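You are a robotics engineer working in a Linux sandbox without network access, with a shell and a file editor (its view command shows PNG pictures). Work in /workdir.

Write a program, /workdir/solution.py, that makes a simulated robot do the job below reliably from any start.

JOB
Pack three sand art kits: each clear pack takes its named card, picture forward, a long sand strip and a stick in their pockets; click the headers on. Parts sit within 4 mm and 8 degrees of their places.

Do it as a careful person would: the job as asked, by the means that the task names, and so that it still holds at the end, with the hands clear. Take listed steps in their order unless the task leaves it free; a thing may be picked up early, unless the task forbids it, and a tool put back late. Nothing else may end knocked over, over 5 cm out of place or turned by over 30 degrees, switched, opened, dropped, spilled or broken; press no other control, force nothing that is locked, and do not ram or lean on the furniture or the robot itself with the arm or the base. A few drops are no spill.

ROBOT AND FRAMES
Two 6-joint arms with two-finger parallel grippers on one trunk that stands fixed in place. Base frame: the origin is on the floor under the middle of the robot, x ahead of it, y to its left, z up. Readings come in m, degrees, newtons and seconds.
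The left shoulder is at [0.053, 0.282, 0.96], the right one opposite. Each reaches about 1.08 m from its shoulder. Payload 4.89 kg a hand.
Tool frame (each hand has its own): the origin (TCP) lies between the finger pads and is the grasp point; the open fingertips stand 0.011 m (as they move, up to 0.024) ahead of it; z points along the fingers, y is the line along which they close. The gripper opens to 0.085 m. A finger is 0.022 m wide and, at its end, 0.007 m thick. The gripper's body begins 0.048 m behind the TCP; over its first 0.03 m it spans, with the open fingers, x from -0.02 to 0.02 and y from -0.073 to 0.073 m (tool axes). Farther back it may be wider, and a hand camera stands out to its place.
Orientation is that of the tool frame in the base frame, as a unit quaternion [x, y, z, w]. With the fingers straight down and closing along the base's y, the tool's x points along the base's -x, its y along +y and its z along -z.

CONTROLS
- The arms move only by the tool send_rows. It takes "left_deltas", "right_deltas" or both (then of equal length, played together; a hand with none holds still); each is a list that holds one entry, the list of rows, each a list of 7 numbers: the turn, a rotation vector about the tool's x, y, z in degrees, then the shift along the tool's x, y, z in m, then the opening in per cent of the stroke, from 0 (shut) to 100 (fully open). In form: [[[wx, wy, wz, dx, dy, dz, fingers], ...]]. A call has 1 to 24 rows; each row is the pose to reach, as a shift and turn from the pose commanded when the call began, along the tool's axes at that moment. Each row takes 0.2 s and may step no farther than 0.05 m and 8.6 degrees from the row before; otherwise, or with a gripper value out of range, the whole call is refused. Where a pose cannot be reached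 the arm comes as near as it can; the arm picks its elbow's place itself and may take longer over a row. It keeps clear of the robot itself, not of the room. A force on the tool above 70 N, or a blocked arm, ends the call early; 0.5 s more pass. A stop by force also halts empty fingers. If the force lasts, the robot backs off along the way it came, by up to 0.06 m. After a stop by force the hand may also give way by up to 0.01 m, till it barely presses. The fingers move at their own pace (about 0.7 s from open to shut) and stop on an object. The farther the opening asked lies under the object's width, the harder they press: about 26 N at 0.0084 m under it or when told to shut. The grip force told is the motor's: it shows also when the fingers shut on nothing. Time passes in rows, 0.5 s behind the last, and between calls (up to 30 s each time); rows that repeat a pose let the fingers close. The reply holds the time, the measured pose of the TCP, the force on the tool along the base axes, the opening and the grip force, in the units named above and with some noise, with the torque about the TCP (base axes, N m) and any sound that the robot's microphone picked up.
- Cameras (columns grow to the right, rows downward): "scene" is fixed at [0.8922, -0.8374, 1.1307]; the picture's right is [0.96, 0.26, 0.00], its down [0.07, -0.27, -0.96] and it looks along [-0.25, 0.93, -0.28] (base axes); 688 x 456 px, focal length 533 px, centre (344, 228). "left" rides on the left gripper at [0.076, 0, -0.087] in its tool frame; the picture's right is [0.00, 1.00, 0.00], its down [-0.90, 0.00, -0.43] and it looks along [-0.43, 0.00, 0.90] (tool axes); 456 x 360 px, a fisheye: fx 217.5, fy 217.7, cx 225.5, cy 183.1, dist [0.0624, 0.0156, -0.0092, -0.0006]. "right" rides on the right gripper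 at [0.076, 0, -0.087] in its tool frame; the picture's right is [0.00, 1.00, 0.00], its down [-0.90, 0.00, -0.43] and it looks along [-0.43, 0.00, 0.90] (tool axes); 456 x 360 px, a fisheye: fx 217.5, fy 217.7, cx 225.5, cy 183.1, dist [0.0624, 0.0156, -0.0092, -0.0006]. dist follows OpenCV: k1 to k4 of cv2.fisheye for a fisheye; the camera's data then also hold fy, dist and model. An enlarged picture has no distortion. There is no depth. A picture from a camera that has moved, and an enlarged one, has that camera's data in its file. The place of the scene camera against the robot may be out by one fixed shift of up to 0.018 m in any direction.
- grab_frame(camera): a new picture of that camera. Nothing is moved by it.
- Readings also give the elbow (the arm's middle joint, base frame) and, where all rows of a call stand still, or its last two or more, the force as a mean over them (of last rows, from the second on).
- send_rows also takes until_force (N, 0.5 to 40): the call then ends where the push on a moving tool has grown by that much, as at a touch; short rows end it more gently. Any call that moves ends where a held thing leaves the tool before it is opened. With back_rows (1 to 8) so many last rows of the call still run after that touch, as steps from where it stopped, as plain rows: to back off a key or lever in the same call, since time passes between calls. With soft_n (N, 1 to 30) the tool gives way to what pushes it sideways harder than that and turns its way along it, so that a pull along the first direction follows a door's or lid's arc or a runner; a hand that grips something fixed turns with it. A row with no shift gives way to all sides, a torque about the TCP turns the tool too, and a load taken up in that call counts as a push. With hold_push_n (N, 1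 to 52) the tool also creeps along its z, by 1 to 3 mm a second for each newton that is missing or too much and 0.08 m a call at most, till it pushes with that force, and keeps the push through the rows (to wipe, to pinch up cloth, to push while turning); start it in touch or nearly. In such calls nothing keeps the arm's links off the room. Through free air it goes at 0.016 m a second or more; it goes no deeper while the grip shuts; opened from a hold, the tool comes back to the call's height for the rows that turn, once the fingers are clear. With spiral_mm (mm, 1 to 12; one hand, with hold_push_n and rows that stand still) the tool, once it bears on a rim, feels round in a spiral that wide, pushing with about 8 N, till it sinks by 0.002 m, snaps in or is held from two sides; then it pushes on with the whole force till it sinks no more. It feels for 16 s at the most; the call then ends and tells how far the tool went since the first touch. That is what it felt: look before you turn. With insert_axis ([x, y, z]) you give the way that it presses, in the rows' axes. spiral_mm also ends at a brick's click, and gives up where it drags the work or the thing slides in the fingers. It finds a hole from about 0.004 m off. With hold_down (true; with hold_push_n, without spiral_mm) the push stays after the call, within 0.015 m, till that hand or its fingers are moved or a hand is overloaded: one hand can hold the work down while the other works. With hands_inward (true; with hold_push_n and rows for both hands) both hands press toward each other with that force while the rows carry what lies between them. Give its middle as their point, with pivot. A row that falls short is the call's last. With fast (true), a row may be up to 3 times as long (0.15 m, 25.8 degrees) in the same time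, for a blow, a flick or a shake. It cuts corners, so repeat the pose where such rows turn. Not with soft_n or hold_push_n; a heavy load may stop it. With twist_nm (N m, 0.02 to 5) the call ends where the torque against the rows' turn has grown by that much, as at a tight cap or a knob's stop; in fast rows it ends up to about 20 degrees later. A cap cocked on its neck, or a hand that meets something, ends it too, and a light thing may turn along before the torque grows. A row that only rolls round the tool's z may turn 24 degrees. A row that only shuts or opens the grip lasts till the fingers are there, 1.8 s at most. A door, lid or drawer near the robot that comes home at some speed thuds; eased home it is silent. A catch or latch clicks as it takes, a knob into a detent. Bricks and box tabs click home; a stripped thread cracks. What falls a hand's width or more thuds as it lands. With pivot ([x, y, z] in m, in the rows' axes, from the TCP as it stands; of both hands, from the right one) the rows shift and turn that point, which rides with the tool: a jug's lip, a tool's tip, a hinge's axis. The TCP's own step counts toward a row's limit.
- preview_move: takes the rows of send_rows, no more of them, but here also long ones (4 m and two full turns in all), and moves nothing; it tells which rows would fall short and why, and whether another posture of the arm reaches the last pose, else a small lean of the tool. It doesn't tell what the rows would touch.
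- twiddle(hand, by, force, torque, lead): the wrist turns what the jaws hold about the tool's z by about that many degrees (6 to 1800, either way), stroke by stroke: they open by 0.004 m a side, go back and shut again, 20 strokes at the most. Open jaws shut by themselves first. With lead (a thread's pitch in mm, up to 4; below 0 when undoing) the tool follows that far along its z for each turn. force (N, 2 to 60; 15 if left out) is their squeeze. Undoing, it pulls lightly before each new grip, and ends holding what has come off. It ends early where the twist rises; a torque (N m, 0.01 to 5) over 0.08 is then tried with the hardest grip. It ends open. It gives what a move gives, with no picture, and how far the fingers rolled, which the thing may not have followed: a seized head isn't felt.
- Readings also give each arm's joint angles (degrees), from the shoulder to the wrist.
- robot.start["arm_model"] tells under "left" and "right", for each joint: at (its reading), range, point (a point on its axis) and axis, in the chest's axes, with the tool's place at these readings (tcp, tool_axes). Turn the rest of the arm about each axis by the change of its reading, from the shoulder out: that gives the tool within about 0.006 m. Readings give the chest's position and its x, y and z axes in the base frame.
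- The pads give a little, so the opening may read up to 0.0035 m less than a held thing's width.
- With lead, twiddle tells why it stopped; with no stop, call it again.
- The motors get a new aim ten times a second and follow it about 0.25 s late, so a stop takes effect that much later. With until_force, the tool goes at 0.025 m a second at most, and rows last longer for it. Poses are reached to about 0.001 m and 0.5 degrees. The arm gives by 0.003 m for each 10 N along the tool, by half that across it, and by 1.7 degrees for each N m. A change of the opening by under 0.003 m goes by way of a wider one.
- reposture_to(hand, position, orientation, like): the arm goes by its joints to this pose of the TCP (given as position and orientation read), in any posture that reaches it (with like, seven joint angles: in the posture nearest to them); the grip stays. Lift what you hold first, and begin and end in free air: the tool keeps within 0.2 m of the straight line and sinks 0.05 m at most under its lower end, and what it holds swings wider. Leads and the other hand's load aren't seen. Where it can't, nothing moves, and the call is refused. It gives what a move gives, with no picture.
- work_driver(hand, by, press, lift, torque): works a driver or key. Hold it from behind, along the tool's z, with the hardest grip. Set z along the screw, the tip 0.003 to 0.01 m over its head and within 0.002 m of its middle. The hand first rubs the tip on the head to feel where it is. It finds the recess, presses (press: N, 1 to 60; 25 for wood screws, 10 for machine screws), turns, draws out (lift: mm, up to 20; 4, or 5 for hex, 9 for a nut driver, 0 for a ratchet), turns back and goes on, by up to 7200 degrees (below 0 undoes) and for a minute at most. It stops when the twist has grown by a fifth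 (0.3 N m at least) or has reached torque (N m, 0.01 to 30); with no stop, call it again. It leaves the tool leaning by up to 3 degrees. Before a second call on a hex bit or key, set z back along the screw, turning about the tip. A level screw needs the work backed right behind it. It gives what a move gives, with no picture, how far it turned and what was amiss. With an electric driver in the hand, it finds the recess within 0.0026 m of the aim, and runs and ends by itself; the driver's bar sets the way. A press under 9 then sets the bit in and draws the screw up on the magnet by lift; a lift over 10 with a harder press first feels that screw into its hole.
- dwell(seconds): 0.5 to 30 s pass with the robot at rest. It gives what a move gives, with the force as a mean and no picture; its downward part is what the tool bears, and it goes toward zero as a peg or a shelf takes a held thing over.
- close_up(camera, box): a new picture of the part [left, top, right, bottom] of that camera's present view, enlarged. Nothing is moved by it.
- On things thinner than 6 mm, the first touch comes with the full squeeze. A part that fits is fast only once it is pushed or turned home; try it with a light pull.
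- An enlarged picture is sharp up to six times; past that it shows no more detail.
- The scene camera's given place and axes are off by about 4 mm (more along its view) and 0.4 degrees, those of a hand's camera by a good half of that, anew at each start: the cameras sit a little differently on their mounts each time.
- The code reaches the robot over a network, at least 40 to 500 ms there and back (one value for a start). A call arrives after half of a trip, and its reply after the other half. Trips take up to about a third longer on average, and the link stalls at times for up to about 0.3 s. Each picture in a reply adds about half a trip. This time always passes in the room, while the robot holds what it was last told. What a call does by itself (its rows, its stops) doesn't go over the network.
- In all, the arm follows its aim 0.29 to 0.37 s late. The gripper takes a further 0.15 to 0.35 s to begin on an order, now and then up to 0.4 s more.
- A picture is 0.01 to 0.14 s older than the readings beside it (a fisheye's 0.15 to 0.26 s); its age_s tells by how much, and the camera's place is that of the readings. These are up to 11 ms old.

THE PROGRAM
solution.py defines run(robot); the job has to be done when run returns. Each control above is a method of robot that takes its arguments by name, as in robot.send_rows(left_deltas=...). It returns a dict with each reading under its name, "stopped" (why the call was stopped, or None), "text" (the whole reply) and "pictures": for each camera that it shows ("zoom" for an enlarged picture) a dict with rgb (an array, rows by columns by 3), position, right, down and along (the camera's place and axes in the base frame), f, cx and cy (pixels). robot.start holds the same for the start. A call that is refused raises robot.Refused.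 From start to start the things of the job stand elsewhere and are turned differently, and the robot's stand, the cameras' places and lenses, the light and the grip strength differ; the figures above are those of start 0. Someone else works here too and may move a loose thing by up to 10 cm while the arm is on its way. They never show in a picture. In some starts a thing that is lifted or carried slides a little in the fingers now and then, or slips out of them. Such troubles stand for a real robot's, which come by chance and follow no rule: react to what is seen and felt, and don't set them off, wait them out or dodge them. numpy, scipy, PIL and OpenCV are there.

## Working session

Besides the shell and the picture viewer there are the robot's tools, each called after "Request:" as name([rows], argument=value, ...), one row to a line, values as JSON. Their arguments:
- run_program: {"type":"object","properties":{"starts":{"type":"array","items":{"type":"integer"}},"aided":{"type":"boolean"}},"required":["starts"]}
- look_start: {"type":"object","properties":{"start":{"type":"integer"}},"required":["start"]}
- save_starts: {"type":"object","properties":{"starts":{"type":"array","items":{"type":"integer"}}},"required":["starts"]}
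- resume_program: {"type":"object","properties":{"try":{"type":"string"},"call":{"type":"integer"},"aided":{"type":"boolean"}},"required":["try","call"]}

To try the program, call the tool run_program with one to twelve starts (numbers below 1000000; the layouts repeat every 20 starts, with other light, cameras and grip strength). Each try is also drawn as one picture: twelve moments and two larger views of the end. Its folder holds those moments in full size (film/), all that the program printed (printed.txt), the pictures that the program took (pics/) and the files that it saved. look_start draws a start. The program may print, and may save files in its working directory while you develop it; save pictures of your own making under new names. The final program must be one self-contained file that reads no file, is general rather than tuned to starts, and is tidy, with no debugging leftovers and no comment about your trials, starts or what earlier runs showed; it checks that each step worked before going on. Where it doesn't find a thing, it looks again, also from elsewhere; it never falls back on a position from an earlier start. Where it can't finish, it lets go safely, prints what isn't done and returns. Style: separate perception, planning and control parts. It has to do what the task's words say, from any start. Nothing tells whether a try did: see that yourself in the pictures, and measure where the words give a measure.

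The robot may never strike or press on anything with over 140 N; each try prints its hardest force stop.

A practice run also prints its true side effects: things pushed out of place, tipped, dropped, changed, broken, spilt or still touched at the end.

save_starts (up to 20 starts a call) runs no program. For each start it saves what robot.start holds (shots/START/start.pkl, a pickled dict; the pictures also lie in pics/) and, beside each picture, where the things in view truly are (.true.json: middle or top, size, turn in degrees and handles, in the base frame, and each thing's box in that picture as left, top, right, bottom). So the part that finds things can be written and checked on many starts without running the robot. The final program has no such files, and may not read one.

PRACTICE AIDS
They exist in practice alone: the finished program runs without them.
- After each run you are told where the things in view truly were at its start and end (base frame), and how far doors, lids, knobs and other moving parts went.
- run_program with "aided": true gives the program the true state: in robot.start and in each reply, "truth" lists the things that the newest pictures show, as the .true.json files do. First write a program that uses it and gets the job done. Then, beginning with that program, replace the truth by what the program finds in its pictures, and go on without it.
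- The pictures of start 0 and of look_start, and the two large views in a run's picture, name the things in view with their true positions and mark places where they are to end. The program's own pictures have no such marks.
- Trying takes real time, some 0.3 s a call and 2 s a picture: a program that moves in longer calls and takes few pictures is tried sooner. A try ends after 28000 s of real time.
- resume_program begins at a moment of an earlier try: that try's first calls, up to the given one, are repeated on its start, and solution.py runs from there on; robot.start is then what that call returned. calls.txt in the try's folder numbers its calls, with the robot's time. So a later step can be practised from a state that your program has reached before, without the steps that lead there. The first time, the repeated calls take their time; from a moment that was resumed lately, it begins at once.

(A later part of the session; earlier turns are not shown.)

```bash
cd /workdir/dev; head -c 29000 src/3_control.py
```

```text
# ======================================================================================
# Control
# ======================================================================================


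class Stuck(Exception):
    """A step cannot be finished."""


class Dropped(Exception):
    """The part is no longer between the fingers."""

    def __init__(self, where):
        self.where = where      # about where it left them


class Arm:
    """One arm with its gripper and its camera."""

    ROW_SHIFT, ROW_TURN, ROWS = 40.0, 7.0, 22

    def __init__(self, robot, side):
        self.robot, self.side = robot, side
        self.sign = 1 if side == 'left' else -1
        self.opening = STROKE
        self.mount, self.balance = MOUNT, np.ones(3)
        self.snapped = False
        self.read(robot.start)

    def read(self, reply):
        turn = Rotation.from_quat(reply[self.side + '_orientation']).as_matrix()
        self.pose = Pose(np.array(reply[self.side + '_position']) * 1000, turn)
        self.width = reply[self.side + '_gripper_width'] * 1000
        self.force = np.array(reply[self.side + '_wrist_force'])
        self.stopped = reply['stopped']
        self.snapped |= 'snap' in reply['text']

    def send(self, steps, openings=None, **options):
        """Play poses that are given in the hand's own frame."""
        rows = [[*map(float, turn_of(step.R)), *map(float, step.p / 1000), 100 * opening / STROKE]
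                for step, opening in zip(steps, openings or itertools.repeat(self.opening))]
        self.read(self.robot.send_rows(**{self.side + '_deltas': [rows]}, **options))

    def move(self, *goals, pace=ROW_SHIFT):
        """Go through the goals in straight lines. Tells whether the last one was reached."""
        path = []
        for start, goal in zip((self.pose,) + goals, goals):
            path += route(start, goal, self.sign, pace, self.ROW_TURN) + [goal]
        while path:
            rows, path = path[:self.ROWS], path[self.ROWS:]
            self.send([self.pose.inv() @ row for row in rows + rows[-1:]])
            if self.stopped or not near(self.pose, rows[-1], 7, 1.4):
                return False
        return True

    def settle(self, goal, tip):
        """Creep up on a pose until a point that rides with the hand is in place.

        The joints move in small jumps, so each further try is content with a little less.
        """
        if not near(self.pose, goal, 4, 1.5) and not self.move(goal, pace=10):
            return
        for tolerance in np.linspace(0.3, 0.8, 7):
            miss = (self.pose @ tip).p - (goal @ tip).p
            if np.all(np.abs(miss) < (tolerance, tolerance, 1.0)) and near(self.pose, goal, 2.5, 0.4):
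                return
            self.send([place(*(0.8 * (self.pose.inv() @ goal).coords()))] * 2)
            if self.stopped:
                return

    def press(self, shift, force, pace):
        """Move straight by the shift, but stop at a touch. Tells whether the way was free."""
        count = int(np.clip(np.ceil(np.linalg.norm(shift) / pace), 1, self.ROWS))
        self.send([Pose(self.pose.R.T @ shift * k / count) for k in range(1, count + 1)], until_force=force)
        return not self.stopped

    def grip(self, opening):
        self.opening = opening
        self.send([Pose()] * 2)

    def scrape_shut(self, opening, push):
        """Close the fingers while their tips bear on what lies under the part."""
        self.send([Pose()] * 10, [self.opening] * 6 + [opening] * 4, hold_push_n=push)
        self.opening = opening

    def wipe(self, shift):
        """Move sideways by the shift while the fingertips bear lightly on what is under them."""
        count = int(np.clip(np.linalg.norm(shift) / 2.5, 4, self.ROWS))
        self.send([Pose(self.pose.R.T @ shift * max(k, 0) / count) for k in range(-1, count + 1)],
                  hold_push_n=4, until_force=15)

    def take(self, pick, beyond=0, slack=3, pace=6):
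        """From the hover go in as far as the grasp, or beyond it up to a touch, and grip. Tells whether the part is held."""
        free = self.press(pick.grasp.back(-beyond).p - self.pose.p, force=5, pace=pace)
        if not free and (pick.grasp.inv() @ self.pose.p)[2] < -slack:
            return False
        opening = pick.width - 4 if pick.width > STROKE / 2 else 0      # a card's edges take only a light grip
        if free or not beyond:
            self.grip(opening)
        else:
            self.scrape_shut(opening, push=12 if pick.width < 4 else 5)
        if self.holds(pick.width):
            return True
        self.grip(pick.opening)
        return False

    def holds(self, width):
        """Whether a thing of that width is between the shut fingers."""
        reading, least, most = self.width, max(0.5 * width, width - 2.8), width + 2.5
        if not least + 0.4 < reading < most:
            reading = np.median([self.wait() for _ in range(3)])
        return least < reading < most

    def wait(self):
        self.read(self.robot.dwell(seconds=0.5))
        return self.width

    def view(self, picture):
        axes = np.c_[picture['right'], picture['down'], picture['along']]
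        tool = Pose(self.pose.p, Rotation.from_matrix(axes @ MOUNT.R.T).as_matrix())
        return View(picture, tool, self.mount, self.balance)

    def look(self):
        return self.view(self.robot.grab_frame(camera=self.side)['pictures'][self.side])

    def look_at(self, points):
        """An enlarged picture that takes in the points."""
        lens = View(self.robot.start['pictures'][self.side], self.pose, self.mount, self.balance)
        return self.view(self.robot.close_up(camera=self.side, box=lens.square_around(points))['pictures']['zoom'])


class Packer:
    """The job, step by step. One hand carries a part while the other watches the pack from the front."""

    NUDGES = ((0, 0), (0, 0), (-1, 0), (1, 0), (0, 1.2), (0, -1.2), (-2, 0), (1.6, 0))

    def __init__(self, robot):
        self.left, self.right = Arm(robot, 'left'), Arm(robot, 'right')
        self.stand = self.pack = self.names = None
        self.waiting = {kind: {} for kind in KINDS}     # the parts last seen standing: {name or number: pose}
        self.block = None       # the block that holds strips and sticks
        self.rails = []         # the rails of the card rack
        self.done = set()       # (kind, index of the pack)
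        self.load = {}          # arm -> the pick of the part that it holds
        self.lost_at = {}       # kind -> about where such a part last went astray
        self.vain = dict.fromkeys(KINDS, 0)     # searches that found nothing
        self.pinched = []       # where pinches have been tried

    # ---------------------------------------------------------------------- getting about

    def travel(self, arm, goal):
        """Go to a pose by a way that passes over everything on the counter."""
        if near(arm.pose, goal, 4, 1):
            return True
        height = self.stand.p[2] + 185 if self.stand else 0
        corners = [pose.raised(height - pose.p[2]) for pose in (arm.pose, goal) if pose.p[2] < height - 10]
        return arm.move(*corners, goal)

    def park(self, arm):
        arm.opening = STROKE
        self.travel(arm, parking(arm.sign))

    def other(self, arm):
        return self.left if arm is self.right else self.right

    def carrier(self, kind):
        return self.left if kind is CARD else self.right

    def missing(self, kind):
        """The packs that are ready for a part of this kind; a header goes only on a pack that is full."""
        first = KINDS[:-1] if kind is HEADER else ()
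        return [i for i in range(3) if (kind, i) not in self.done and all((other, i) in self.done for other in first)]

    # ---------------------------------------------------------------------- looking

    def find_stand(self):
        """Find the stand, read its labels and check both cameras against their own fingers."""
        arms = self.left, self.right
        for turn in range(len(overviews(1))):
            views = []
            for arm in arms:
                self.travel(arm, overviews(arm.sign)[turn])
                if turn == 0:
                    arm.balance = white_balance(arm.look())
                views.append(arm.look())
                self.park(arm)
            for rough in spot_stand(views)[:2]:
                sights = [self.inspect_stand(arm, rough) for arm in arms]
                if all(sights) and sights[0][1] == sights[1][1]:
                    self.stand = place(*np.mean([stand.coords() for stand, _ in sights], axis=0))
                    self.pack, self.names = self.stand @ PACK_IN_STAND, sights[0][1]
                    return
        raise Stuck('the stand with its three labels was not found')

    def inspect_stand(self, arm, rough):
        sight = None
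        tools = [viewpoint(rough @ (-20, 0, 0), 340, elevation, rough.coords()[5]) for elevation in (55, 68, 42)]
        for tool in (tool for tool in tools if within_reach(tool, arm.sign)):
            self.travel(arm, tool)
            mount = camera_mount(arm.look_at(arm.pose @ lattice((-14, 14), (-56, 56), (-28, 14))), arm.width)
            arm.mount = mount or arm.mount
            view = arm.look_at(rough @ lattice((-35, 0), (-150, 150), (-25, 0)))
            stand = measure_stand(view, rough)
            names = stand and name_prints([label_ink(view, stand, y) for y in PACK_OFFSETS], LABEL_PRINTS)
            sight = (stand, names) if names else sight
            if mount and names:
                break
        self.park(arm)
        return sight

    def survey(self, arm, kind, turn):
        """Look for the waiting parts of a kind; each turn looks from somewhere else."""
        count = 3 - sum(k is kind for k, _ in self.done)
        self.park(self.other(arm))
        arm.opening = STROKE
        if kind is STICK and self.block and turn % 2 == 0:
            return self.inspect_rack(arm, kind, self.block @ (0, -30, 0), turn, count)
        self.travel(arm, overviews(arm.sign)[turn % 4])
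        view = arm.look()
        roughs = spot_parts([view], kind, self.stand)
        roughs = [rough for rough in roughs if in_sight(view, rough @ lattice(0, 0, 20), self.fixtures())]
        if kind is HEADER:
            found = []
            for rough in roughs[:count + 2]:
                header = len(found) < count and self.inspect_header(arm, rough)
                if header and all(np.linalg.norm(header.p - other.p) > 15 for other in found):
                    found.append(header)
            return dict(enumerate(found))
        if not roughs:
            return {}
        group = [rough.p for rough in roughs[:count] if np.linalg.norm(rough.p - roughs[0].p) < 250]
        return self.inspect_rack(arm, kind, np.mean(group, axis=0), turn, count)

    def inspect_header(self, arm, rough):
        view = arm.look_at(rough @ lattice((-35, 35), (-70, 70), (0, 50)))
        return measure_header(view, rough, self.fixtures() + [(arm.pose, corners) for corners in finger_boxes(arm.width)])

    def inspect_rack(self, arm, kind, centre, turn, count):
        """Measure the cards, strips or sticks that stand about the centre from two sides."""
        distance, elevation, azimuths, half = (330, 28, (15, 45), 135) if kind is CARD else (280, 25, (-35, 30), 100)
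        target = centre + (0, 0, 0.6 * kind.height)
        views = []
        for azimuth in azimuths:
            self.travel(arm, viewpoint(target, distance, elevation + 4 * (turn % 4), azimuth + self.stand.coords()[5]))
            views.append(arm.look_at(target + lattice((-0.6 * half, 0.6 * half), (-0.8 * half, 0.8 * half), (-40, 40))))
        roughs = spot_parts(views, kind, self.stand, centre[:2], (150, 150), 1.5 if kind is STICK else 3)
        parts = measure_parts(views, kind, roughs)[:count]
        if kind is CARD:
            names = name_prints([unit(sum(card_ink(view, card) for view in views)) for card in parts], CARD_PRINTS)
            self.rails = self.rails or [place(*card.p, yaw=card.coords()[5]) for card in parts]
            return dict(zip(names or (), parts))
        if kind is STRIP and parts and count == 3:
            self.block = place(*np.mean([part.coords() for part in parts], axis=0))
        return dict(enumerate(parts))

    def look_for_strays(self, kind, spot, reach, doubt):
        """Look down at a spot from three sides. Gives the views and the parts that are there, but not in a pack."""
        arm = self.left if spot[1] > 0 else self.right
        self.park(self.other(arm))
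        arm.opening, half, views = STROKE, reach + 0.45 * kind.height, []
        for tool in vantage_points(spot, arm.sign, self.obstacles(), self.vain[kind]):
            self.travel(arm, tool)
            views.append(arm.look_at(spot + lattice((-half, half), (-half, half), (0, 0.5 * reach))))
        places = [(self.pack, PACKS, 0.5), (self.stand, LABEL_MARGIN, 3)] + [(*thing, 2) for thing in self.headers_on()]
        roughs = len(views) > 1 and spot_fallen(views, kind, spot, reach, doubt + 0.1 * self.vain[kind], self.stand.p[2] - STAND_HEIGHT)
        return views, [rough for rough in roughs or () if not any(lies_within(kind, rough, *where) for where in places)]

    def search(self, kind):
        """Search the counter for a part that is not where such parts stand. Gives its pose and the views of it, or None."""
        for spot in search_spots(self.stand, self.lost_at.get(kind, self.stand.p)):
            for glimpse in self.look_for_strays(kind, spot, 85, 0.18)[1][:2]:
                views, roughs = self.look_for_strays(kind, glimpse @ kind.middle, 30, 0)
                part = roughs and measure_fallen(views, kind, roughs[0])
                if part:
                    self.lost_at[kind] = part @ kind.middle
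                    return part, views
        return None

    # ---------------------------------------------------------------------- fetching

    def headers_on(self):
        return [(pocket_pose(self.pack, k, i, k.pocket[2]), b) for k, i in self.done if k is HEADER for b in k.boxes]

    def fixtures(self):
        """The stand, the packs with the headers that are on, the block and the rails, each as pose and box."""
        things = [(self.stand, STAND), (self.pack, PACKS)] + ([(self.block, BLOCK)] if self.block else [])
        if len(self.rails) == 3:
            things.append((place(*np.mean([rail.coords() for rail in self.rails], axis=0)), BOARD))
        return things + self.headers_on() + [(rail, RAIL) for rail in self.rails]

    def obstacles(self, taken=None):
        """What a hand has to keep clear of, but for the header that it takes."""
        headers = [(pose, b) for pose in self.waiting[HEADER].values() if pose is not taken for b in HEADER.boxes]
        return [(self.stand, COUNTER)] + self.fixtures() + headers

    def headroom(self):
        """How high over the rims a part is carried."""
        return 50 if self.headers_on() else 25

    def goals(self, kind, index):
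        return waiting_pose(self.pack, kind, index), pocket_pose(self.pack, kind, index, 0)

    def choose(self, kind, index):
        """The waiting part that suits the pack best, with the way to pick it."""
        sign, height = self.carrier(kind).sign, self.pack.p[2] + self.headroom()
        picks = [(key, pick) for key, part in self.waiting[kind].items() if kind is not CARD or key == self.names[index]
                 if (pick := plan_pick(kind, part, sign, self.goals(kind, index), height, self.obstacles(part)))]
        return min(picks, key=lambda item: item[1].cost + item[1].grasp.p[0] / 100, default=(None, None))

    def hover(self, arm, pick):
        arm.opening = pick.opening
        return self.travel(arm, pick.way[-1]) and arm.move(*pick.way[-2::-1], pick.hover)

    def fetch(self, arm, kind, key, pick):
        """Grasp a waiting part. Gives the pick as it was made, or None if the hand stayed empty."""
        expected = found = self.waiting[kind].pop(key)
        if not self.hover(arm, pick):
            return None
        if kind is HEADER:      # headers stand loose: see from close by that this one is still there
            found = self.inspect_header(arm, expected)
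        if found and near(found, expected, 6, 4):
            pick = pick.moved(found @ expected.inv())
            if (found is expected or arm.move(pick.hover)) and arm.take(pick):
                return pick
        elif found:
            self.waiting[kind][key] = found
        if key not in self.waiting[kind]:
            self.waiting[kind] = {}
        arm.move(pick.way[0], pace=15)
        self.travel(arm, pick.way[-1])
        return None

    # ---------------------------------------------------------------------- inserting

    def check_hold(self, arm, behind=0):
        if not arm.holds(self.load[arm].width):
            del self.load[arm]
            raise Dropped(arm.pose.p + behind)

    def carry(self, arm, *goals, **options):
        """Move with a part in hand and see that it is still there. Tells whether the goal was reached."""
        start = arm.pose.p
        arrived = arm.move(*goals, **options)
        self.check_hold(arm, unit(start - arm.pose.p) * min(140, np.linalg.norm(start - arm.pose.p)))
        return arrived

    def sight_along(self, arm, kind, index, held):
        """The part's pose in the hand as the watching hand sees it against the rim, or None."""
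        watcher = self.other(arm)
        view = watcher.look_at(self.pack @ (lattice(0, (-62, 62), (-32, 88)) + (0, PACK_OFFSETS[index], 0)))
        rim = measure_rim(view, self.pack)
        part = rim and measure_along(view, kind, rim @ self.pack.inv() @ arm.pose @ held)
        return part and arm.pose.inv() @ self.pack @ rim.inv() @ part

    def line_up(self, arm, kind, index, held, nudge):
        """Measure pack and part and bring the part's foot just over its pocket. Gives its pose in the hand, or None."""
        self.carry(arm, waiting_pose(self.pack, kind, index) @ held.inv())
        self.travel(self.other(arm), front_viewpoint(self.pack, index))
        edge = self.pack @ lattice(9, PACK_OFFSETS[index] + arm.sign * np.array((95, -45)), 0)
        above = arm.look_at(np.r_[edge, arm.pose @ held @ lattice((-20, 20), 0, (0, 0.5 * kind.height))])
        pack = measure_pack(above, self.pack)
        if not pack:
            return None
        self.pack = with_lean(pack, self.stand)
        held = self.sight_along(arm, kind, index, held)
        if not held:
            return None
        held = above.tool.inv() @ measure_across(above, kind, above.tool @ held)
        goal = pocket_pose(self.pack, kind, index, 3, *nudge)
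        for _ in range(3):
            arm.settle(goal @ held.inv(), held)
            self.check_hold(arm)
            held = self.sight_along(arm, kind, index, held)
            if not held:
                return None
            _, along, height, roll, _, _ = (goal.inv() @ arm.pose @ held).coords()
            if abs(along) < 0.7 and abs(height) < 1.5 and abs(roll) < 0.8:
                break
        return held

    def depth(self, arm, held):
        return -(self.pack.inv() @ arm.pose @ held).p[2]

    def sink(self, arm, held, depth, force, pace):
        """Lower the part along the pack until its foot is that deep or it meets that force. Gives the depth."""
        arm.press(self.pack.R @ (0, 0, self.depth(arm, held) - depth), force, pace)
        self.check_hold(arm)
        return self.depth(arm, held)

    def enter(self, arm, kind, held):
        """Lower a lined-up part as far as the fingers can take it. Tells whether it went in."""
        if kind is HEADER:
            depth = self.sink(arm, held, 11, force=8, pace=1.5)
            if depth > 3 and not arm.snapped:
                depth = self.sink(arm, held, 16, force=18, pace=1.0)
            return arm.snapped or depth > 8
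        fingertips = (held.inv() @ lattice((-11, 11), 0, FINGER_REACH))[:, 2].min()
        return (self.sink(arm, held, 9, force=3, pace=1.5) > 4
                and self.sink(arm, held, fingertips - 4, force=6, pace=4) > fingertips - 12)

    def insert(self, arm, kind, index, held):
        """Put the held part into its pocket, or click the header on. Tells whether that worked."""
        for nudge in self.NUDGES:
            seen = self.line_up(arm, kind, index, held, nudge)
            if seen:
                held = seen
                if self.enter(arm, kind, held):
                    return True
                self.carry(arm, self.risen(arm, self.depth(arm, held) + 10), pace=8)
        return False

    def risen(self, arm, height):
        return Pose(arm.pose.p + self.pack.R @ (0, 0, height), arm.pose.R)

    def let_go(self, arm):
        arm.grip(min(self.load.pop(arm).width + 12, STROKE))

    def put_back(self, arm):
        """Set the held part down where it came from."""
        pick = self.load[arm]
        self.park(self.other(arm))
        if arm.pose.p[2] > pick.way[0].p[2] + 10:
            self.travel(arm, pick.way[-1])
        for nudge in self.NUDGES:
            arm.move(Pose(pick.way[0].p + (*nudge, 0), pick.grasp.R), pace=15)
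            arm.press(pick.grasp.p - pick.way[0].p, force=4, pace=3)
            if arm.pose.p[2] < pick.grasp.p[2] + 12:
                break
        self.let_go(arm)
        arm.move(pick.way[0], pace=15)

    def push_home(self, arm, kind, index):
        """Press a part that stands proud down with the shut fingertips."""
        arm.grip(0)
        above = arm.pose
        home = pushing_pose(self.pack, kind, index, above)
        arm.move(Pose((*home.p[:2], above.p[2]), above.R))
        arm.press(home.p - arm.pose.p - (0, 0, 7 if kind is HEADER else 0), force=20 if kind is HEADER else 4, pace=2.5)
        arm.move(above, pace=15)

    def make_sure(self, arm, kind, index, let_go=True):
        """See whether a part sits right in a pack and note it; one that stands proud is pushed home."""
        seat, watcher = pocket_pose(self.pack, kind, index, kind.pocket[2]), self.other(arm)
        middle = (0, PACK_OFFSETS[index], 0)
        for elevation in (0, 12):
            self.travel(watcher, front_viewpoint(self.pack, index, elevation=elevation))
            front = watcher.look_at(self.pack @ (lattice(0, (-62, 62), (-105, 45)) + middle))
            above = arm.look_at(self.pack @ (lattice((-15, 15), (-48, 48), 0) + middle)) if kind is CARD else None
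            proud = sticks_out(front, kind, seat) and not (kind is HEADER and (arm.snapped or elevation))
            if not proud and is_in_place(front, above, kind, seat):
                self.done.add((kind, index))
                return True
            if not (proud or let_go):
                break
            if elevation == 0:
                self.push_home(arm, kind, index)
        return False

    def deliver(self, arm, kind, index, pick, way):
        """Take a grasped part along the way to its pack and leave it there."""
        self.load[arm], arm.snapped = pick, False
        try:
            for goal, pace in way:
                self.carry(arm, goal, pace=pace)
            if not self.insert(arm, kind, index, pick.hold.inv()):
                return self.put_back(arm)
        except Dropped as drop:
            self.lost_at[kind] = drop.where
            return self.after_drop(arm, kind, index, pick)
        self.let_go(arm)
        arm.move(self.risen(arm, 50), pace=15)
        if not self.make_sure(arm, kind, index):
            self.waiting[kind] = {}

    # ---------------------------------------------------------------------- recovering

    def after_drop(self, arm, kind, index, pick):
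        """A part that slipped out over its pack may have gone in: look."""
        self.waiting[kind] = {}
        x, y, z = self.pack.inv() @ arm.pose @ pick.hold.inv().p
        if abs(x) < 30 and abs(y - PACK_OFFSETS[index]) < PITCH / 2 and z > kind.pocket[2] - 10:
            arm.grip(pick.opening)
            arm.move(self.risen(arm, 50), pace=15)
            self.make_sure(arm, kind, index, let_go=False)

    def around_stray(self, kind):
        """What a hand has to keep clear of when it goes for a fallen part."""
        sticks_stand = self.block and len(self.missing(STICK)) > (kind is STICK)
        return self.obstacles() + ([(self.block, ROW_OF_STICKS)] if sticks_stand else [])

    def slide(self, kind, part):
        """Slide a fallen part to a freer place with the shut fingertips. Tells whether there was a way to try."""
        plans = {arm: plan for arm in (self.left, self.right)
                 if (plan := plan_slide(kind, part, arm.sign, self.stand, self.meeting_place()[2], self.around_stray(kind)))}
        if not plans:
            return False
        arm = max(plans, key=lambda arm: plans[arm][0] + 0.005 * arm.sign * part.p[1])
        _, touch, shift = plans[arm]
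        self.park(self.other(arm))
        if self.hover(arm, touch):
            arm.settle(touch.hover, Pose())
            if not arm.press(touch.grasp.back(-12).p - arm.pose.p, force=3, pace=1.5) and near(arm.pose, touch.grasp, 15, 3):
                arm.wipe(shift)
                self.lost_at[kind] = self.lost_at[kind] + shift
            arm.move(arm.pose.back(30), pace=10)
        return True

    def choose_pinch(self, kind, part):
        """The hand and the pinch that suit a fallen part best; a pinch that failed before comes last."""
        def cost(option):
            arm, pick = option
            repeats = sum(np.linalg.norm(pick.grasp.p - tried) < 8 for tried in self.pinched)
            return pick.cost + 30 * repeats - 0.02 * arm.sign * part.p[1]

        options = [(arm, pick) for arm in (self.left, self.right)
                   for pick in plan_pinches(kind, part, arm.sign, self.meeting_place()[2], self.around_stray(kind))]
        goals = self.goals(kind, self.missing(kind)[0])
        return next(((arm, pick) for arm, pick in sorted(options, key=cost)
                     if plan_handover(kind, self.meeting_place(), pick, arm.sign, goals)), (None, None))

    def meeting_place(self):
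        return self.stand @ (35, 0, 240)

    def identify(self, arm, pinch):
        """Hold a pinched card up and read it. Gives its pack and the pinch in its true frame, or None."""
        watcher = self.other(arm)
        for azimuth in (55, 70, 40):
            showing, watching = showing_poses(self.meeting_place(), arm.sign, azimuth)
            self.carry(arm, showing)
            self.travel(watcher, watching)
            card = arm.pose @ pinch.hold.inv()
            reading = read_card([hand.look_at(card @ lattice(0, (-48, 48), (-10, 128))) for hand in (arm, watcher)], card)
            self.park(watcher)
            if reading and self.names.index(reading[0]) in self.missing(CARD):
                return self.names.index(reading[0]), replace(pinch, hold=reading[1].inv() @ arm.pose)
        return None

    def hand_over(self, giver, kind, index, pinch):
        """Pass a pinched part to the other hand, which takes it by the top. Gives that hand's pick, or None."""
        taker = self.other(giver)
        plan = plan_handover(kind, self.meeting_place(), pinch, giver.sign, self.goals(kind, index))
        if not (plan and self.carry(giver, plan[0])):
            return None
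        pick = plan[1].moved(giver.pose @ plan[0].inv())
        taker.opening = pick.opening
        for aside in (0, 5, -5):
            attempt = pick.moved(Pose(aside * pick.grasp.R[:, 1]))
            if taker.move(pick.way[0], attempt.hover) and taker.take(attempt, pace=3):
                self.load[taker] = pick
                self.let_go(giver)
                giver.move(giver.pose.back(90), pace=20)
                self.park(giver)
                return pick
            taker.move(pick.way[0], pace=20)
            self.check_hold(giver)
        return None

    def pinch_up(self, arm, kind, pinch):
        """Lift a fallen part, pass it on and deliver it; if it cannot be passed on, lay it down again."""
        self.park(self.other(arm))
        self.pinched.append(pinch.grasp.p)
        if self.hover(arm, pinch):
            arm.settle(pinch.hover, Pose())
            if arm.take(pinch, beyond=1 if kind is HEADER else 7, slack=8, pace=1.5):
                self.load[arm] = pinch
        try:
            if arm in self.load:
                self.carry(arm, pinch.way[0], pace=6)
                self.carry(arm, pinch.way[1], pace=25)
                known = self.identify(arm, pinch) if kind is CARD else (self.missing(kind)[0], pinch)
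                pick = known and self.hand_over(arm, kind, *known)
                if pick:
                    rest = Pose(pinch.grasp @ (0, 0, FINGER_REACH), self.stand.R) @ pick.hold
                    above = Pose((*rest.p[:2], pick.way[-1].p[2]), rest.R)
                    return self.deliver(self.other(arm), kind, known[0], replace(pick, grasp=rest, way=(above, abo
```

```bash
cd /workdir/dev; tail -c +29001 src/3_control.py; cat src/1_perception.py
```

```text
ve)),
                                        [(pick.way[-1], 30)])
                self.put_back(arm)
            arm.move(*pinch.way, pace=20)
        except Dropped as drop:
            self.lost_at[kind] = drop.where
            self.park(self.other(arm))

    def pack_upright(self, kind, part, views):
        """A stray part that is still nearly upright may be taken as usual. Tells whether that was tried."""
        key, index = 0, self.missing(kind)[0]
        if kind is CARD:
            key, part = read_card(views, part) or (None, part)
            index = self.names.index(key) if key else None
        self.waiting[kind] = {key: part}
        tried = part.R[2, 2] > 0.75 and index in self.missing(kind) and self.pack_standing(kind, index)
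        self.waiting[kind] = {}
        return tried

    def recover(self, kind):
        """Look for a stray part and try once to pack it. Tells whether there was anything to try."""
        self.waiting[HEADER] = self.survey(self.right, HEADER, 0) if kind is not HEADER else {}
        found = self.search(kind)
        if not found:
            self.vain[kind] += 1
            return False
        part, views = found
        if self.pack_upright(kind, part, views):
            return True
        arm, pinch = self.choose_pinch(kind, part)
        tries = sum(np.linalg.norm((tried - part @ kind.middle)[:2]) < 45 for tried in self.pinched)
        if (not pinch or tries % 3 == 2) and self.slide(kind, part):
            self.pinched = []
            return True
        if pinch:
            self.pinch_up(arm, kind, pinch)
        return bool(pinch)

    # ---------------------------------------------------------------------- the job

    def pack_standing(self, kind, index):
        """Try once to bring a waiting part into a pack. Tells whether there was one to try."""
        arm = self.carrier(kind)
        self.park(self.other(arm))
        key, planned = self.choose(kind, index)
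        pick = planned and self.fetch(arm, kind, key, planned)
        if pick:
            way = way_in_front(Pose(self.pack.p, self.stand.R), kind, index, pick, arm.sign, self.headroom())
            self.deliver(arm, kind, index, pick, zip(way, (10, *[Arm.ROW_SHIFT] * 3)))
        return bool(planned)

    def pack_part(self, kind, index, round_):
        """Bring a standing part into one pack; where it is missed or lost, look for it again."""
        looks = tries = 0
        while (kind, index) not in self.done and tries < 4:
            if self.pack_standing(kind, index):
                looks, tries = 0, tries + 1
            elif looks < 2:
                self.waiting[kind] = self.survey(self.carrier(kind), kind, looks * (round_ + 1))
                looks += 1
            else:
                return

    def work(self):
        """Cards, strips and sticks, then the headers. Later rounds go back to whatever is still missing."""
        self.find_stand()
        for round_ in range(4):
            for kind in KINDS if round_ else KINDS[:-1]:
                for index in self.missing(kind):
                    self.pack_part(kind, index, round_)
                for _ in range(6):
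                    if not (self.missing(kind) and self.vain[kind] < 2 and self.recover(kind)):
                        break

    def finish(self):
        """Put down what is still held, draw the hands back and tell what is not done."""
        for kind, index in itertools.product(KINDS, range(3)):
            if (kind, index) not in self.done:
                print(f'Not done: the {kind.name} of pack {index + 1} from the left.')
        for arm in list(self.load):
            self.put_back(arm)
        self.park(self.right)
        if self.pack:
            self.travel(self.left, front_viewpoint(self.pack, 1, distance=340, elevation=15))


def run(robot):
    packer = Packer(robot)
    try:
        packer.work()
    except (Stuck, robot.Refused) as trouble:
        print(f'Stopped: {trouble}')
    packer.finish()


# ======================================================================================
# Perception
# ======================================================================================


class View:
    """A picture with the pose of the hand and of the camera that took it."""

    def __init__(self, picture, tool, mount, balance):
        self.picture, self.tool, self.camera = picture, tool, tool @ mount
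        self.rgb = (picture['rgb'] * balance).astype(np.float32)
        self.size = np.array(self.rgb.shape[1::-1])
        self.maps = {}

    def project(self, points):
        """Pixel indices (column, row) of points in the base frame."""
        lens, local = self.picture, self.camera.inv() @ points
        if lens.get('model') == 'fisheye':
            radius = np.maximum(np.hypot(local[..., :1], local[..., 1:2]), 1e-9)
            angle = np.arctan2(radius, local[..., 2:])
            flat = local[..., :2] / radius * angle * np.polyval([*lens['dist'][::-1], 1], angle ** 2)
        else:
            flat = local[..., :2] / np.maximum(local[..., 2:], 1e-3)
        return flat * (lens['f'], lens.get('fy', lens['f'])) + (lens['cx'] - 0.5, lens['cy'] - 0.5)

    def square_around(self, points):
        """The smallest square of this picture that holds the points, as close_up takes it."""
        pixels = self.project(points)
        low, high = pixels.min(0), pixels.max(0)
        side = int(np.clip((high - low).max(), 76, self.size.min()))
        corner = np.clip((low + high - side) / 2, 0, self.size - side).astype(int)
        return [int(v) for v in (*corner, *(corner + side))]

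    def holds(self, pixels):
        return ((pixels > 2) & (pixels < self.size - 3)).all(-1)

    def colour_map(self, test):
        if test not in self.maps:
            hsv = cv2.cvtColor(cv2.GaussianBlur(self.rgb / 255, (0, 0), 0.6), cv2.COLOR_RGB2HSV)
            self.maps[test] = test(*cv2.split(hsv)).astype(np.float32)
        return self.maps[test]

    def share(self, test, points):
        """How well each of the points passes a colour test."""
        pixels = self.project(points)
        columns, rows = np.moveaxis(np.clip(pixels.round(), 0, self.size - 1).astype(int), -1, 0)
        return self.colour_map(test)[rows, columns] * self.holds(pixels)


def sample(image, pixels):
    return cv2.remap(image, pixels.astype(np.float32), None, cv2.INTER_LINEAR, borderMode=cv2.BORDER_REPLICATE)


def white_balance(view):
    """Gains that make the grey and white parts of a wide picture neutral."""
    pixels = view.picture['rgb'].reshape(-1, 3).astype(float)
    pixels = pixels[(pixels.min(1) > 70) & (pixels.max(1) < 245)]
    gains = np.ones(3)
    for limit in (0.25, 0.12, 0.08, 0.08):
        balanced = pixels * gains
        grey = pixels[np.ptp(balanced, axis=1) < limit * balanced.max(1)]
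        if len(grey) > 500:
            gains = np.median(grey[:, 1:2] / grey, axis=0)
    return gains


def scan(views, probes, spots, yaws, least=0.45):
    """Rough poses, best first, at which a pattern of colour probes fits the views."""
    test, _, points = probes[0]
    likely = spots[np.max([v.share(test, spots + points.mean(0)) for v in views], axis=0) > 0.2]
    found = []
    for yaw in yaws:
        turn = place(yaw=yaw)
        score = sum(weight * view.share(colour, likely[:, None] + turn @ offsets).mean(1)
                    for view in views for colour, weight, offsets in probes) / (2 * len(views))
        found += [(s - 1e-3 * abs(yaw), Pose(p, turn.R)) for s, p in zip(score[score > least], likely[score > least])]
    body = np.concatenate([offsets for _, weight, offsets in probes if weight > 0])
    claimed = [np.zeros(view.size[::-1], np.float32) for view in views]
    best = []
    for _, pose in sorted(found, key=lambda item: -item[0])[:4000]:
        pixels = [view.project(pose @ body) for view in views]
        if max(sample(mask, p[None]).mean() for mask, p in zip(claimed, pixels)) < 0.35:
            best.append(pose)
            for mask, p in zip(claimed, pixels):
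                hull = cv2.convexHull(p.round().astype(np.int32))
                cv2.fillConvexPoly(mask, hull, 1)
                cv2.polylines(mask, [hull], True, 1, 1 + mask.shape[0] // 60)
    return best


def outline(boxes, eye, spacing):
    """Points on the silhouette of boxes as seen from the eye, with their along and outward directions."""
    rows, axes = [], np.eye(3)
    for corners, along, (i, j) in itertools.product(boxes, range(3), lattice((0, 1), (0, 1), 0)[:, :2].astype(int)):
        a, b = (along + 1) % 3, (along + 2) % 3
        out_a, out_b = (2 * i - 1) * axes[a], (2 * j - 1) * axes[b]
        base = corners[i, a] * axes[a] + corners[j, b] * axes[b]
        if ((eye - base) @ out_a > 0) != ((eye - base) @ out_b > 0):
            low, high = corners[:, along]
            count = int(np.ceil((high - low) / spacing))
            rows += [(base + (low + (k + 0.5) / count * (high - low)) * axes[along], axes[along], out_a + out_b)
                     for k in range(count)]
    rows = np.array(rows)
    inner = np.any([pierces(eye, rows[:, 0] + 0.2 * rows[:, 2], corners) for corners in boxes], axis=0)
    return rows[~inner].transpose(1, 0, 2)


STEP = 0.5      # pixels between the samples of an edge profile


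def edge_profiles(view, boxes, pose, pivot, colour, keep, span):
    """Edge strength across a model's outline, and how far the outline moves with each coordinate."""
    eye = pose.inv() @ view.camera.p
    points, along, outward = outline(boxes, eye, 5 * np.linalg.norm(eye) / view.picture['f'])
    used = view.holds(view.project(pose @ points)) & keep(points)
    points, along, outward = points[used], along[used], outward[used]
    pixels = view.project(pose @ points)
    tangent = unit(view.project(pose @ (points + 0.1 * along)) - pixels)
    normal = tangent[:, ::-1] * (1, -1)
    normal *= np.sign(np.sum(normal * (view.project(pose @ (points + 0.1 * outward)) - pixels), 1, keepdims=True))
    motion = np.stack([np.sum(normal * (view.project(pose @ pivot @ place(*nudge) @ (points - pivot.p)) - pixels), 1)
                       for nudge in 0.01 * np.eye(6)], 1) / 0.01
    if not len(points):
        return np.zeros((0, 2 * span + 1)), np.zeros((0, 2 * span + 1)), motion
    across = pixels[:, None] + STEP * np.arange(-span, span + 1)[:, None] * normal[:, None]
    normal, tangent = normal[:, None], tangent[:, None]
    step = np.linalg.norm(sum(sample(view.rgb, across + normal + k * tangent) - sample(view.rgb, across - normal + k * tangent)
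                              for k in (-1.5, 0, 1.5)), axis=-1) / 3
    merit = np.ones_like(step)
    if colour:
        tint = view.colour_map(colour)
        merit = sample(tint, across - 2.2 * normal) * (1 - 0.75 * sample(tint, across + 2.2 * normal))
    return step, merit, motion


def search_edges(step, merit, motion, spans):
    """The change of pose within the spans that lays the most outline on edges."""
    strength = (merit * step / (step + 25)).astype(np.float32)
    rows, middle = np.arange(len(strength)), strength.shape[1] // 2
    cloud = np.random.default_rng(0).uniform(-1, 1, (3000, 6)) * spans
    cloud[0], best = 0, np.zeros(6)
    for scale in (1, 0.45, 0.2, 0.08):
        trials = np.clip(best + scale * cloud, -spans, spans)
        blur = max(0.6, 0.12 * scale * np.linalg.norm(motion * spans, axis=1).mean()) / STEP
        smooth = cv2.GaussianBlur(strength, (2 * int(3 * blur) + 1, 1), blur)
        columns = np.clip((trials @ motion.T / STEP).round().astype(int) + middle, 0, 2 * middle)
        best = trials[np.argmax(smooth[rows, columns].sum(1))]
    return best


def nearest_edges(step, merit):
    """For each profile the offset in pixels of the edge near its middle, and how much that edge counts."""
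    rows, middle = np.arange(len(step)), step.shape[1] // 2
    offsets = STEP * np.arange(-middle, middle + 1)
    peak = (step >= np.roll(step, 1, 1)) & (step > np.roll(step, -1, 1))
    peak[:, [0, 1, -2, -1]] = False
    worth = peak * merit * step / (step + 25)
    column = np.clip(np.argmax(worth * np.exp(-offsets ** 2 / 12), 1), 2, 2 * middle - 2)
    before, top, after = (step[rows, column + k] for k in (-2, 0, 2))
    bend = np.minimum(before - 2 * top + after, -1e-3)
    return offsets[column] + STEP * np.clip((before - after) / bend, -1, 1), worth[rows, column]


def fit(views, boxes, guess, spans, colour=None, keep=lambda points: np.ones(len(points), bool)):
    """Lay the outline of a model on the edges in the views.

    spans tells how far each coordinate of the guess may be off, in the guess's own frame; keep picks
    the outline points that are in sight. Gives the pose and the share of the outline that lies on edges.
    """
    spans, change = np.array(spans, float), np.zeros(6)
    points = outline(boxes, guess.inv() @ views[0].camera.p, 2)[0]
    pivot = Pose(points[keep(points)].mean(0))
    for reach in (1, 0.3, 0, 0, 0):
        pose = guess @ pivot @ place(*change) @ pivot.inv()
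        span = 9
        if reach:
            motion = np.concatenate([edge_profiles(v, boxes, pose, pivot, None, keep, 1)[2] for v in views])
            span += int(min(np.max(np.abs(motion) @ spans, initial=0) * reach, 150) / STEP)
        profiles = [edge_profiles(v, boxes, pose, pivot, colour, keep, span) for v in views]
        step, merit, motion = map(np.concatenate, zip(*profiles))
        if len(step) < 8:
            return guess, 0.0
        if reach:
            change += search_edges(step, merit, motion, spans * reach)
            continue
        offsets, worth = nearest_edges(step, merit)
        scaled, update = motion * spans, np.zeros(6)
        for _ in range(4):
            weights = worth / (1 + (offsets - scaled @ update) ** 2)
            update = np.linalg.solve(scaled.T * weights @ scaled + 6 * np.eye(6),
                                     scaled.T * weights @ offsets - 6 * change / np.maximum(spans, 1e-9))
        change += update * spans
    support = np.mean((worth > 0.15) & (np.abs(offsets - scaled @ update) < 1.6))
    return guess @ pivot @ place(*change) @ pivot.inv(), float(support)


def camera_mount(view, width):
    """Where the camera really sits on the hand, from the open finger pads in its picture; None if unclear."""
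    pads = [box(22, sorted((side * width / 2, side * (width / 2 + 7))), (-26, 11)) for side in (1, -1)]
    tool, support = fit([view], pads, view.tool, (6, 6, 6, 0, 0, 0), keep=lambda p: (p[:, 2] < 7) | (abs(p[:, 0]) < 7))
    return tool.inv() @ view.camera if support > 0.55 else None


def spot_stand(views):
    """Rough poses of the stand, anywhere within the arms' reach."""
    spots = lattice(np.arange(450, 1100, 7), np.arange(-600, 600, 7), np.arange(700, 900, 14))
    return scan(views, STAND_PROBES, spots, range(-18, 19, 6))


def measure_stand(view, rough):
    fits = (fit([view], LABELS, rough @ place(yaw=turn), (22, 14, 22, 0, 0, 4), NOT_WOOD) for turn in (0, -6, 6, -12, 12))
    return next((stand for stand, support in fits if support > 0.7), None)


def spot_parts(views, kind, stand, centre=(780, 0), reach=(340, 700), spacing=4):
    """Rough poses of the parts of a kind that wait on the counter about the centre."""
    xs, ys = (np.arange(c - r, c + r, spacing) for c, r in zip(centre, reach))
    yaw = stand.coords()[5]
    yaws = {HEADER: range(-90, 90, 10), CARD: (yaw - 15, yaw, yaw + 15)}.get(kind, (yaw,))
    return scan(views, kind.probes, lattice(xs, ys, stand.p[2] - STAND_HEIGHT + kind.foot), yaws)


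def measure_parts(views, kind, roughs):
    """The exact poses of the cards, strips or sticks in a rack that the views bear out, the clearest first."""
    fits = [fit(views, kind.boxes, rough, kind.play, kind.colour, lambda p: p[:, 2] >= 24) for rough in roughs[:8]]

    def distinct(a, b):     # neither the same place nor the same line of sight
        rays = [[unit((pose @ (0, 0, 0.7 * kind.height) - view.camera.p)[:2]) for pose in (a, b)] for view in views]
        return np.linalg.norm(a.p - b.p) > 12 and all(np.linalg.norm(p - q) > 0.01 for p, q in rays)

    found = []
    for pose, support in sorted(fits, key=lambda item: -item[1]):
        if support > 0.55 and all(distinct(pose, other) for other in found):
            found.append(pose)
    return found


def in_sight(view, points, blockers):
    """For each point whether none of the blockers (pose, box) hides it."""
    hidden = [pierces(pose.inv() @ view.camera.p, pose.inv() @ points, corners, 1) for pose, corners in blockers]
    return ~np.any(hidden, axis=0)


def measure_header(view, rough, blockers):
    """The exact pose of a header that stands on the counter near a rough find; None if none does."""
    nearby = np.arange(-45, 46, 3)
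    fits = []
    for guess in (rough, *scan([view], HEADER.probes, rough.p + lattice(nearby, nearby, 0), range(-90, 90, 6))[:2]):
        def keep(points):
            return in_sight(view, guess @ points, blockers)
        if keep(outline(HEADER.boxes, guess.inv() @ view.camera.p, 3)[0]).mean() > 0.45:
            fits.append(fit([view], HEADER.boxes, guess, HEADER.play, HEADER.colour, keep))
    seen, support = max(fits, key=lambda item: item[1], default=(None, 0))
    return seen if support > 0.65 else None


def tumbled(kind, count, rng):
    """Turns that a fallen part may have: most lie at rest, some lean or stand."""
    def mostly_none(spread):
        return rng.uniform(-spread, spread, count) * (rng.random(count) < 0.4)
    angles = np.c_[rng.uniform(0, 360, count), kind.rest * (rng.random(count) < 0.8) + mostly_none(90), mostly_none(90)]
    return Rotation.from_euler('ZYZ', angles, degrees=True)


def spot_fallen(views, kind, centre, reach, doubt, counter):
    """Rough poses, best first, of the parts of a kind that lie or lean in any way about the centre."""
    rng, spacing = np.random.default_rng(0), 2 if kind is STICK else 3
    sides = np.arange(-reach, reach, spacing)
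    spots = centre + lattice(sides, sides, np.arange(-15, 1.5 * reach, spacing))
    spots = spots[sum(view.share(kind.marks[0][0], spots) for view in views) > 0.6 * len(views)]
    if not len(spots):
        return []

    def scores(places, turns):
        axes = turns.as_matrix().transpose(0, 2, 1)
        sunk = counter - places[:, 2] - ((kind.points(2) - kind.middle) @ axes)[..., 2].min(1)
        return sum(weight * view.share(test, places[:, None] + (points - kind.middle) @ axes).mean(1)
                   for view in views for test, weight, points in kind.marks) / len(views) - ramp(sunk, 4, 30)

    places, turns = rng.choice(spots, 25000), tumbled(kind, 25000, rng)
    best = np.argsort(-scores(places, turns))[:150]
    for step in np.geomspace(7, 0.3, 14):       # each guess climbs on by itself, with 30 tries a step
        parents = np.repeat(best, 30)
        jolts = step * rng.normal(size=(len(parents), 6)) * rng.random((len(parents), 1))
        jolts[::30] = 0
        places, turns = places[parents] + jolts[:, :3], Rotation.from_rotvec(2 * jolts[:, 3:], degrees=True) * turns[parents]
        score = scores(places, turns)
        best = 30 * np.arange(len(best)) + score.reshape(-1, 30).argmax(1)
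    found = []
    for k in sorted(best, key=lambda k: -score[k]):
        if score[k] > kind.clear - doubt and all(np.linalg.norm(places[k] - pose @ kind.middle) > 0.4 * kind.height for pose in found):
            found.append(Pose(places[k], turns[k].as_matrix()) @ Pose(-kind.middle))
    return found


def levelled(kind, part):
    """The pose of a fallen part, made to lie exactly level where it nearly does."""
    yaw, pitch, spin = Rotation.from_matrix(part.R).as_euler('ZYZ', degrees=True)
    if abs(pitch - kind.rest) < (2.5 if kind is CARD else 5):
        pitch = kind.rest
    if kind is STICK:       # it has no faces and no top: if it is steep, it is taken to stand as the others do
        yaw, pitch = (yaw, pitch) if pitch <= 90 else (yaw + 180, 180 - pitch)
        spin = -yaw if pitch < 40 else 0
    elif abs(spin - 90 * round(spin / 90)) < (2.5 if kind is CARD else 12):
        spin = 90 * round(spin / 90)
    turn = Rotation.from_euler('ZYZ', (yaw, pitch, spin), degrees=True).as_matrix()
    return Pose(part @ kind.middle, turn) @ Pose(-kind.middle)


def measure_fallen(views, kind, rough):
    """The exact pose of a fallen part near a rough find; None if the views do not bear it out."""
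    spans = (3, 3, 1, 4, 4, 0) if kind is STICK else (4, 4, 4, 5, 8, 8)
    seen, support = fit(views, kind.boxes, rough, spans, EITHER_FACE if kind is CARD else kind.colour)
    return levelled(kind, seen) if support > (0.35 if kind is STRIP else 0.45) else None


def ink(view, corner, across, down, cells):
    """How dark the print is in each cell of a flat patch, with zero mean and unit length."""
    fine = 10 * np.array(cells)
    a, b = np.meshgrid(*((np.arange(n) + 0.5) / n for n in fine))
    patch = sample(view.rgb, view.project(corner + a[..., None] * across + b[..., None] * down))[..., :2].sum(-1)
    paper = cv2.morphologyEx(patch, cv2.MORPH_CLOSE, np.ones((15, 15), np.uint8))
    cell = cv2.resize(1 - patch / np.maximum(paper, 1), cells, interpolation=cv2.INTER_AREA).ravel()
    return unit(cell - cell.mean())


def label_ink(view, stand, offset):
    return ink(view, stand @ (-9.7, offset + 27, 0), stand.R @ (0, -54, 0), stand.R @ (-15, 0, 0), (18, 4))


def card_ink(view, card):
    return ink(view, card @ (-0.5, 34, 113), card.R @ (0, -68, 0), card.R @ (0, 0, -87), (8, 10))


def likeness(seen, known):
    """How well the ink seen matches each of the known prints, up to 1."""
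    digits = {name: np.array(list(text), float) for name, text in known.items()}
    return {name: seen @ unit(d - d.mean()) for name, d in digits.items()}


def name_prints(inks, known):
    """A different name for each print, from the known ones; None unless every match is clear."""
    match = [likeness(seen, known) for seen in inks]
    names = [max(scores, key=scores.get) for scores in match]
    clear = all(scores[name] > 0.5 for scores, name in zip(match, names))
    return names if clear and len(set(names)) == len(names) else None


def read_card(views, card):
    """The name of a card that may be turned any way, and its pose the right way round; None if unclear."""
    readings = []
    for view in views:
        seen, _ = fit([view], CARD.boxes, card, (4, 3, 5, 3, 4, 2), EITHER_FACE)
        for yaw, roll in itertools.product((0, 180), repeat=2):
            turn = Pose(CARD.middle) @ place(roll=roll, yaw=yaw) @ Pose(-CARD.middle)
            if ((seen @ turn).inv() @ view.camera.p)[0] < 0:
                readings += [(match, name, card @ turn) for name, match in likeness(card_ink(view, seen @ turn), CARD_PRINTS).items()]
    match, name, card = max(readings, key=lambda reading: reading[0])
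    return (name, card) if match > 0.5 else None


def measure_pack(view, pack):
    """From above: the pack's place across its slot, by the white back boards' top edge; None if unclear."""
    boards = [BACK_BOARD + (0, y, 0) for y in PACK_OFFSETS]
    seen, support = fit([view], boards, pack, (10, 0, 0, 0, 0, 0.6), NOT_WOOD,
                        lambda p: (p[:, 2] == 0) & (p[:, 0] == BACK_BOARD[1, 0]))
    return seen if support > 0.15 else None


def measure_across(view, kind, part):
    """From the holding hand: a held part's pose, put right in the direction in which the fingers close."""
    spans = {HEADER: (2, 0, 0, 0, 0, 1.5), CARD: (1.5, 0, 0, 0, 1, 0)}.get(kind, (1.5, 0, 0, 0, 0, 0))
    boxes = (STRIP_PILLOWS,) if kind is STRIP else kind.boxes
    seen, support = fit([view], boxes, part, spans, kind.colour, lambda p: p[:, 2] < 0.55 * kind.height)
    return seen if support > 0.2 else part


def measure_rim(view, pack):
    """From the front: the pack's place along its slot and its height; None if unclear."""
    seen, support = fit([view], [RIM + (0, y, 0) for y in PACK_OFFSETS], pack, (1.5, 4, 3, 0.3, 0, 0), pale)
    return seen if support > 0.3 else None


def measure_along(view, kind, part):
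    """From the front: a held part's pose, put right in the plane of the finger pads; None if it is not there."""
    seen, support = fit([view], kind.boxes, part, (0, 12, 14, 12, 0, 0), kind.colour,
                        lambda p: p[:, 2] < kind.height - kind.bite - 6)
    if support < 0.3:
        return None
    if kind in (STRIP, STICK):      # their outlines tell little of their height: see where the foot's colour ends
        heights = np.arange(-38, 38, 0.25)
        shares = view.share(PINK if kind is STRIP else BAMBOO, seen @ lattice(0, 0, heights))
        rise = np.correlate(shares, np.repeat((-1, 1), 32)) / 32
        seen = seen @ place(z=heights[32 + np.argmax(rise)] - 0.9) if rise.max() > 0.3 else None
    return seen


def best_line(view, test, pose, line, direction):
    """The greatest share of a colour along a line of points that may be a little off in one direction."""
    shifts = np.arange(-3.5, 3.6, 0.25)[:, None, None] * direction
    return view.share(test, pose @ (line + shifts)).mean(1).max()


def is_in_place(front, above, kind, seat):
    """Whether a part shows at its place in a pack."""
    if kind is CARD:
        return best_line(above, PACKED_LIME, seat, lattice(0, range(-30, 31, 3), kind.height), (1, 0, 0)) > 0.6
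    if kind is STRIP:
        return np.mean([front.share(test, seat @ points).mean() for test, weight, points in kind.probes if weight > 0]) > 0.5
    if kind is STICK:
        return best_line(front, PACKED_BAMBOO, seat, lattice(0, 0, range(45, 80, 3)), (0, 1, 0)) > 0.6
    seen, support = fit([front], kind.boxes, seat, (0, 4, 6, 6, 0, 0), kind.colour)
    return support > 0.4 and near(seen, seat, 2.5, 1.5)


def sticks_out(front, kind, seat):
    """Whether the top of a part shows over the rim."""
    over_rim = lattice(0, 0, np.arange(1.5, 4, 0.5) - kind.pocket[2] + 10 * (kind is HEADER))
    return best_line(front, PURPLE if kind is STRIP else kind.colour, seat, over_rim, (0, 1, 0)) > 0.5
```

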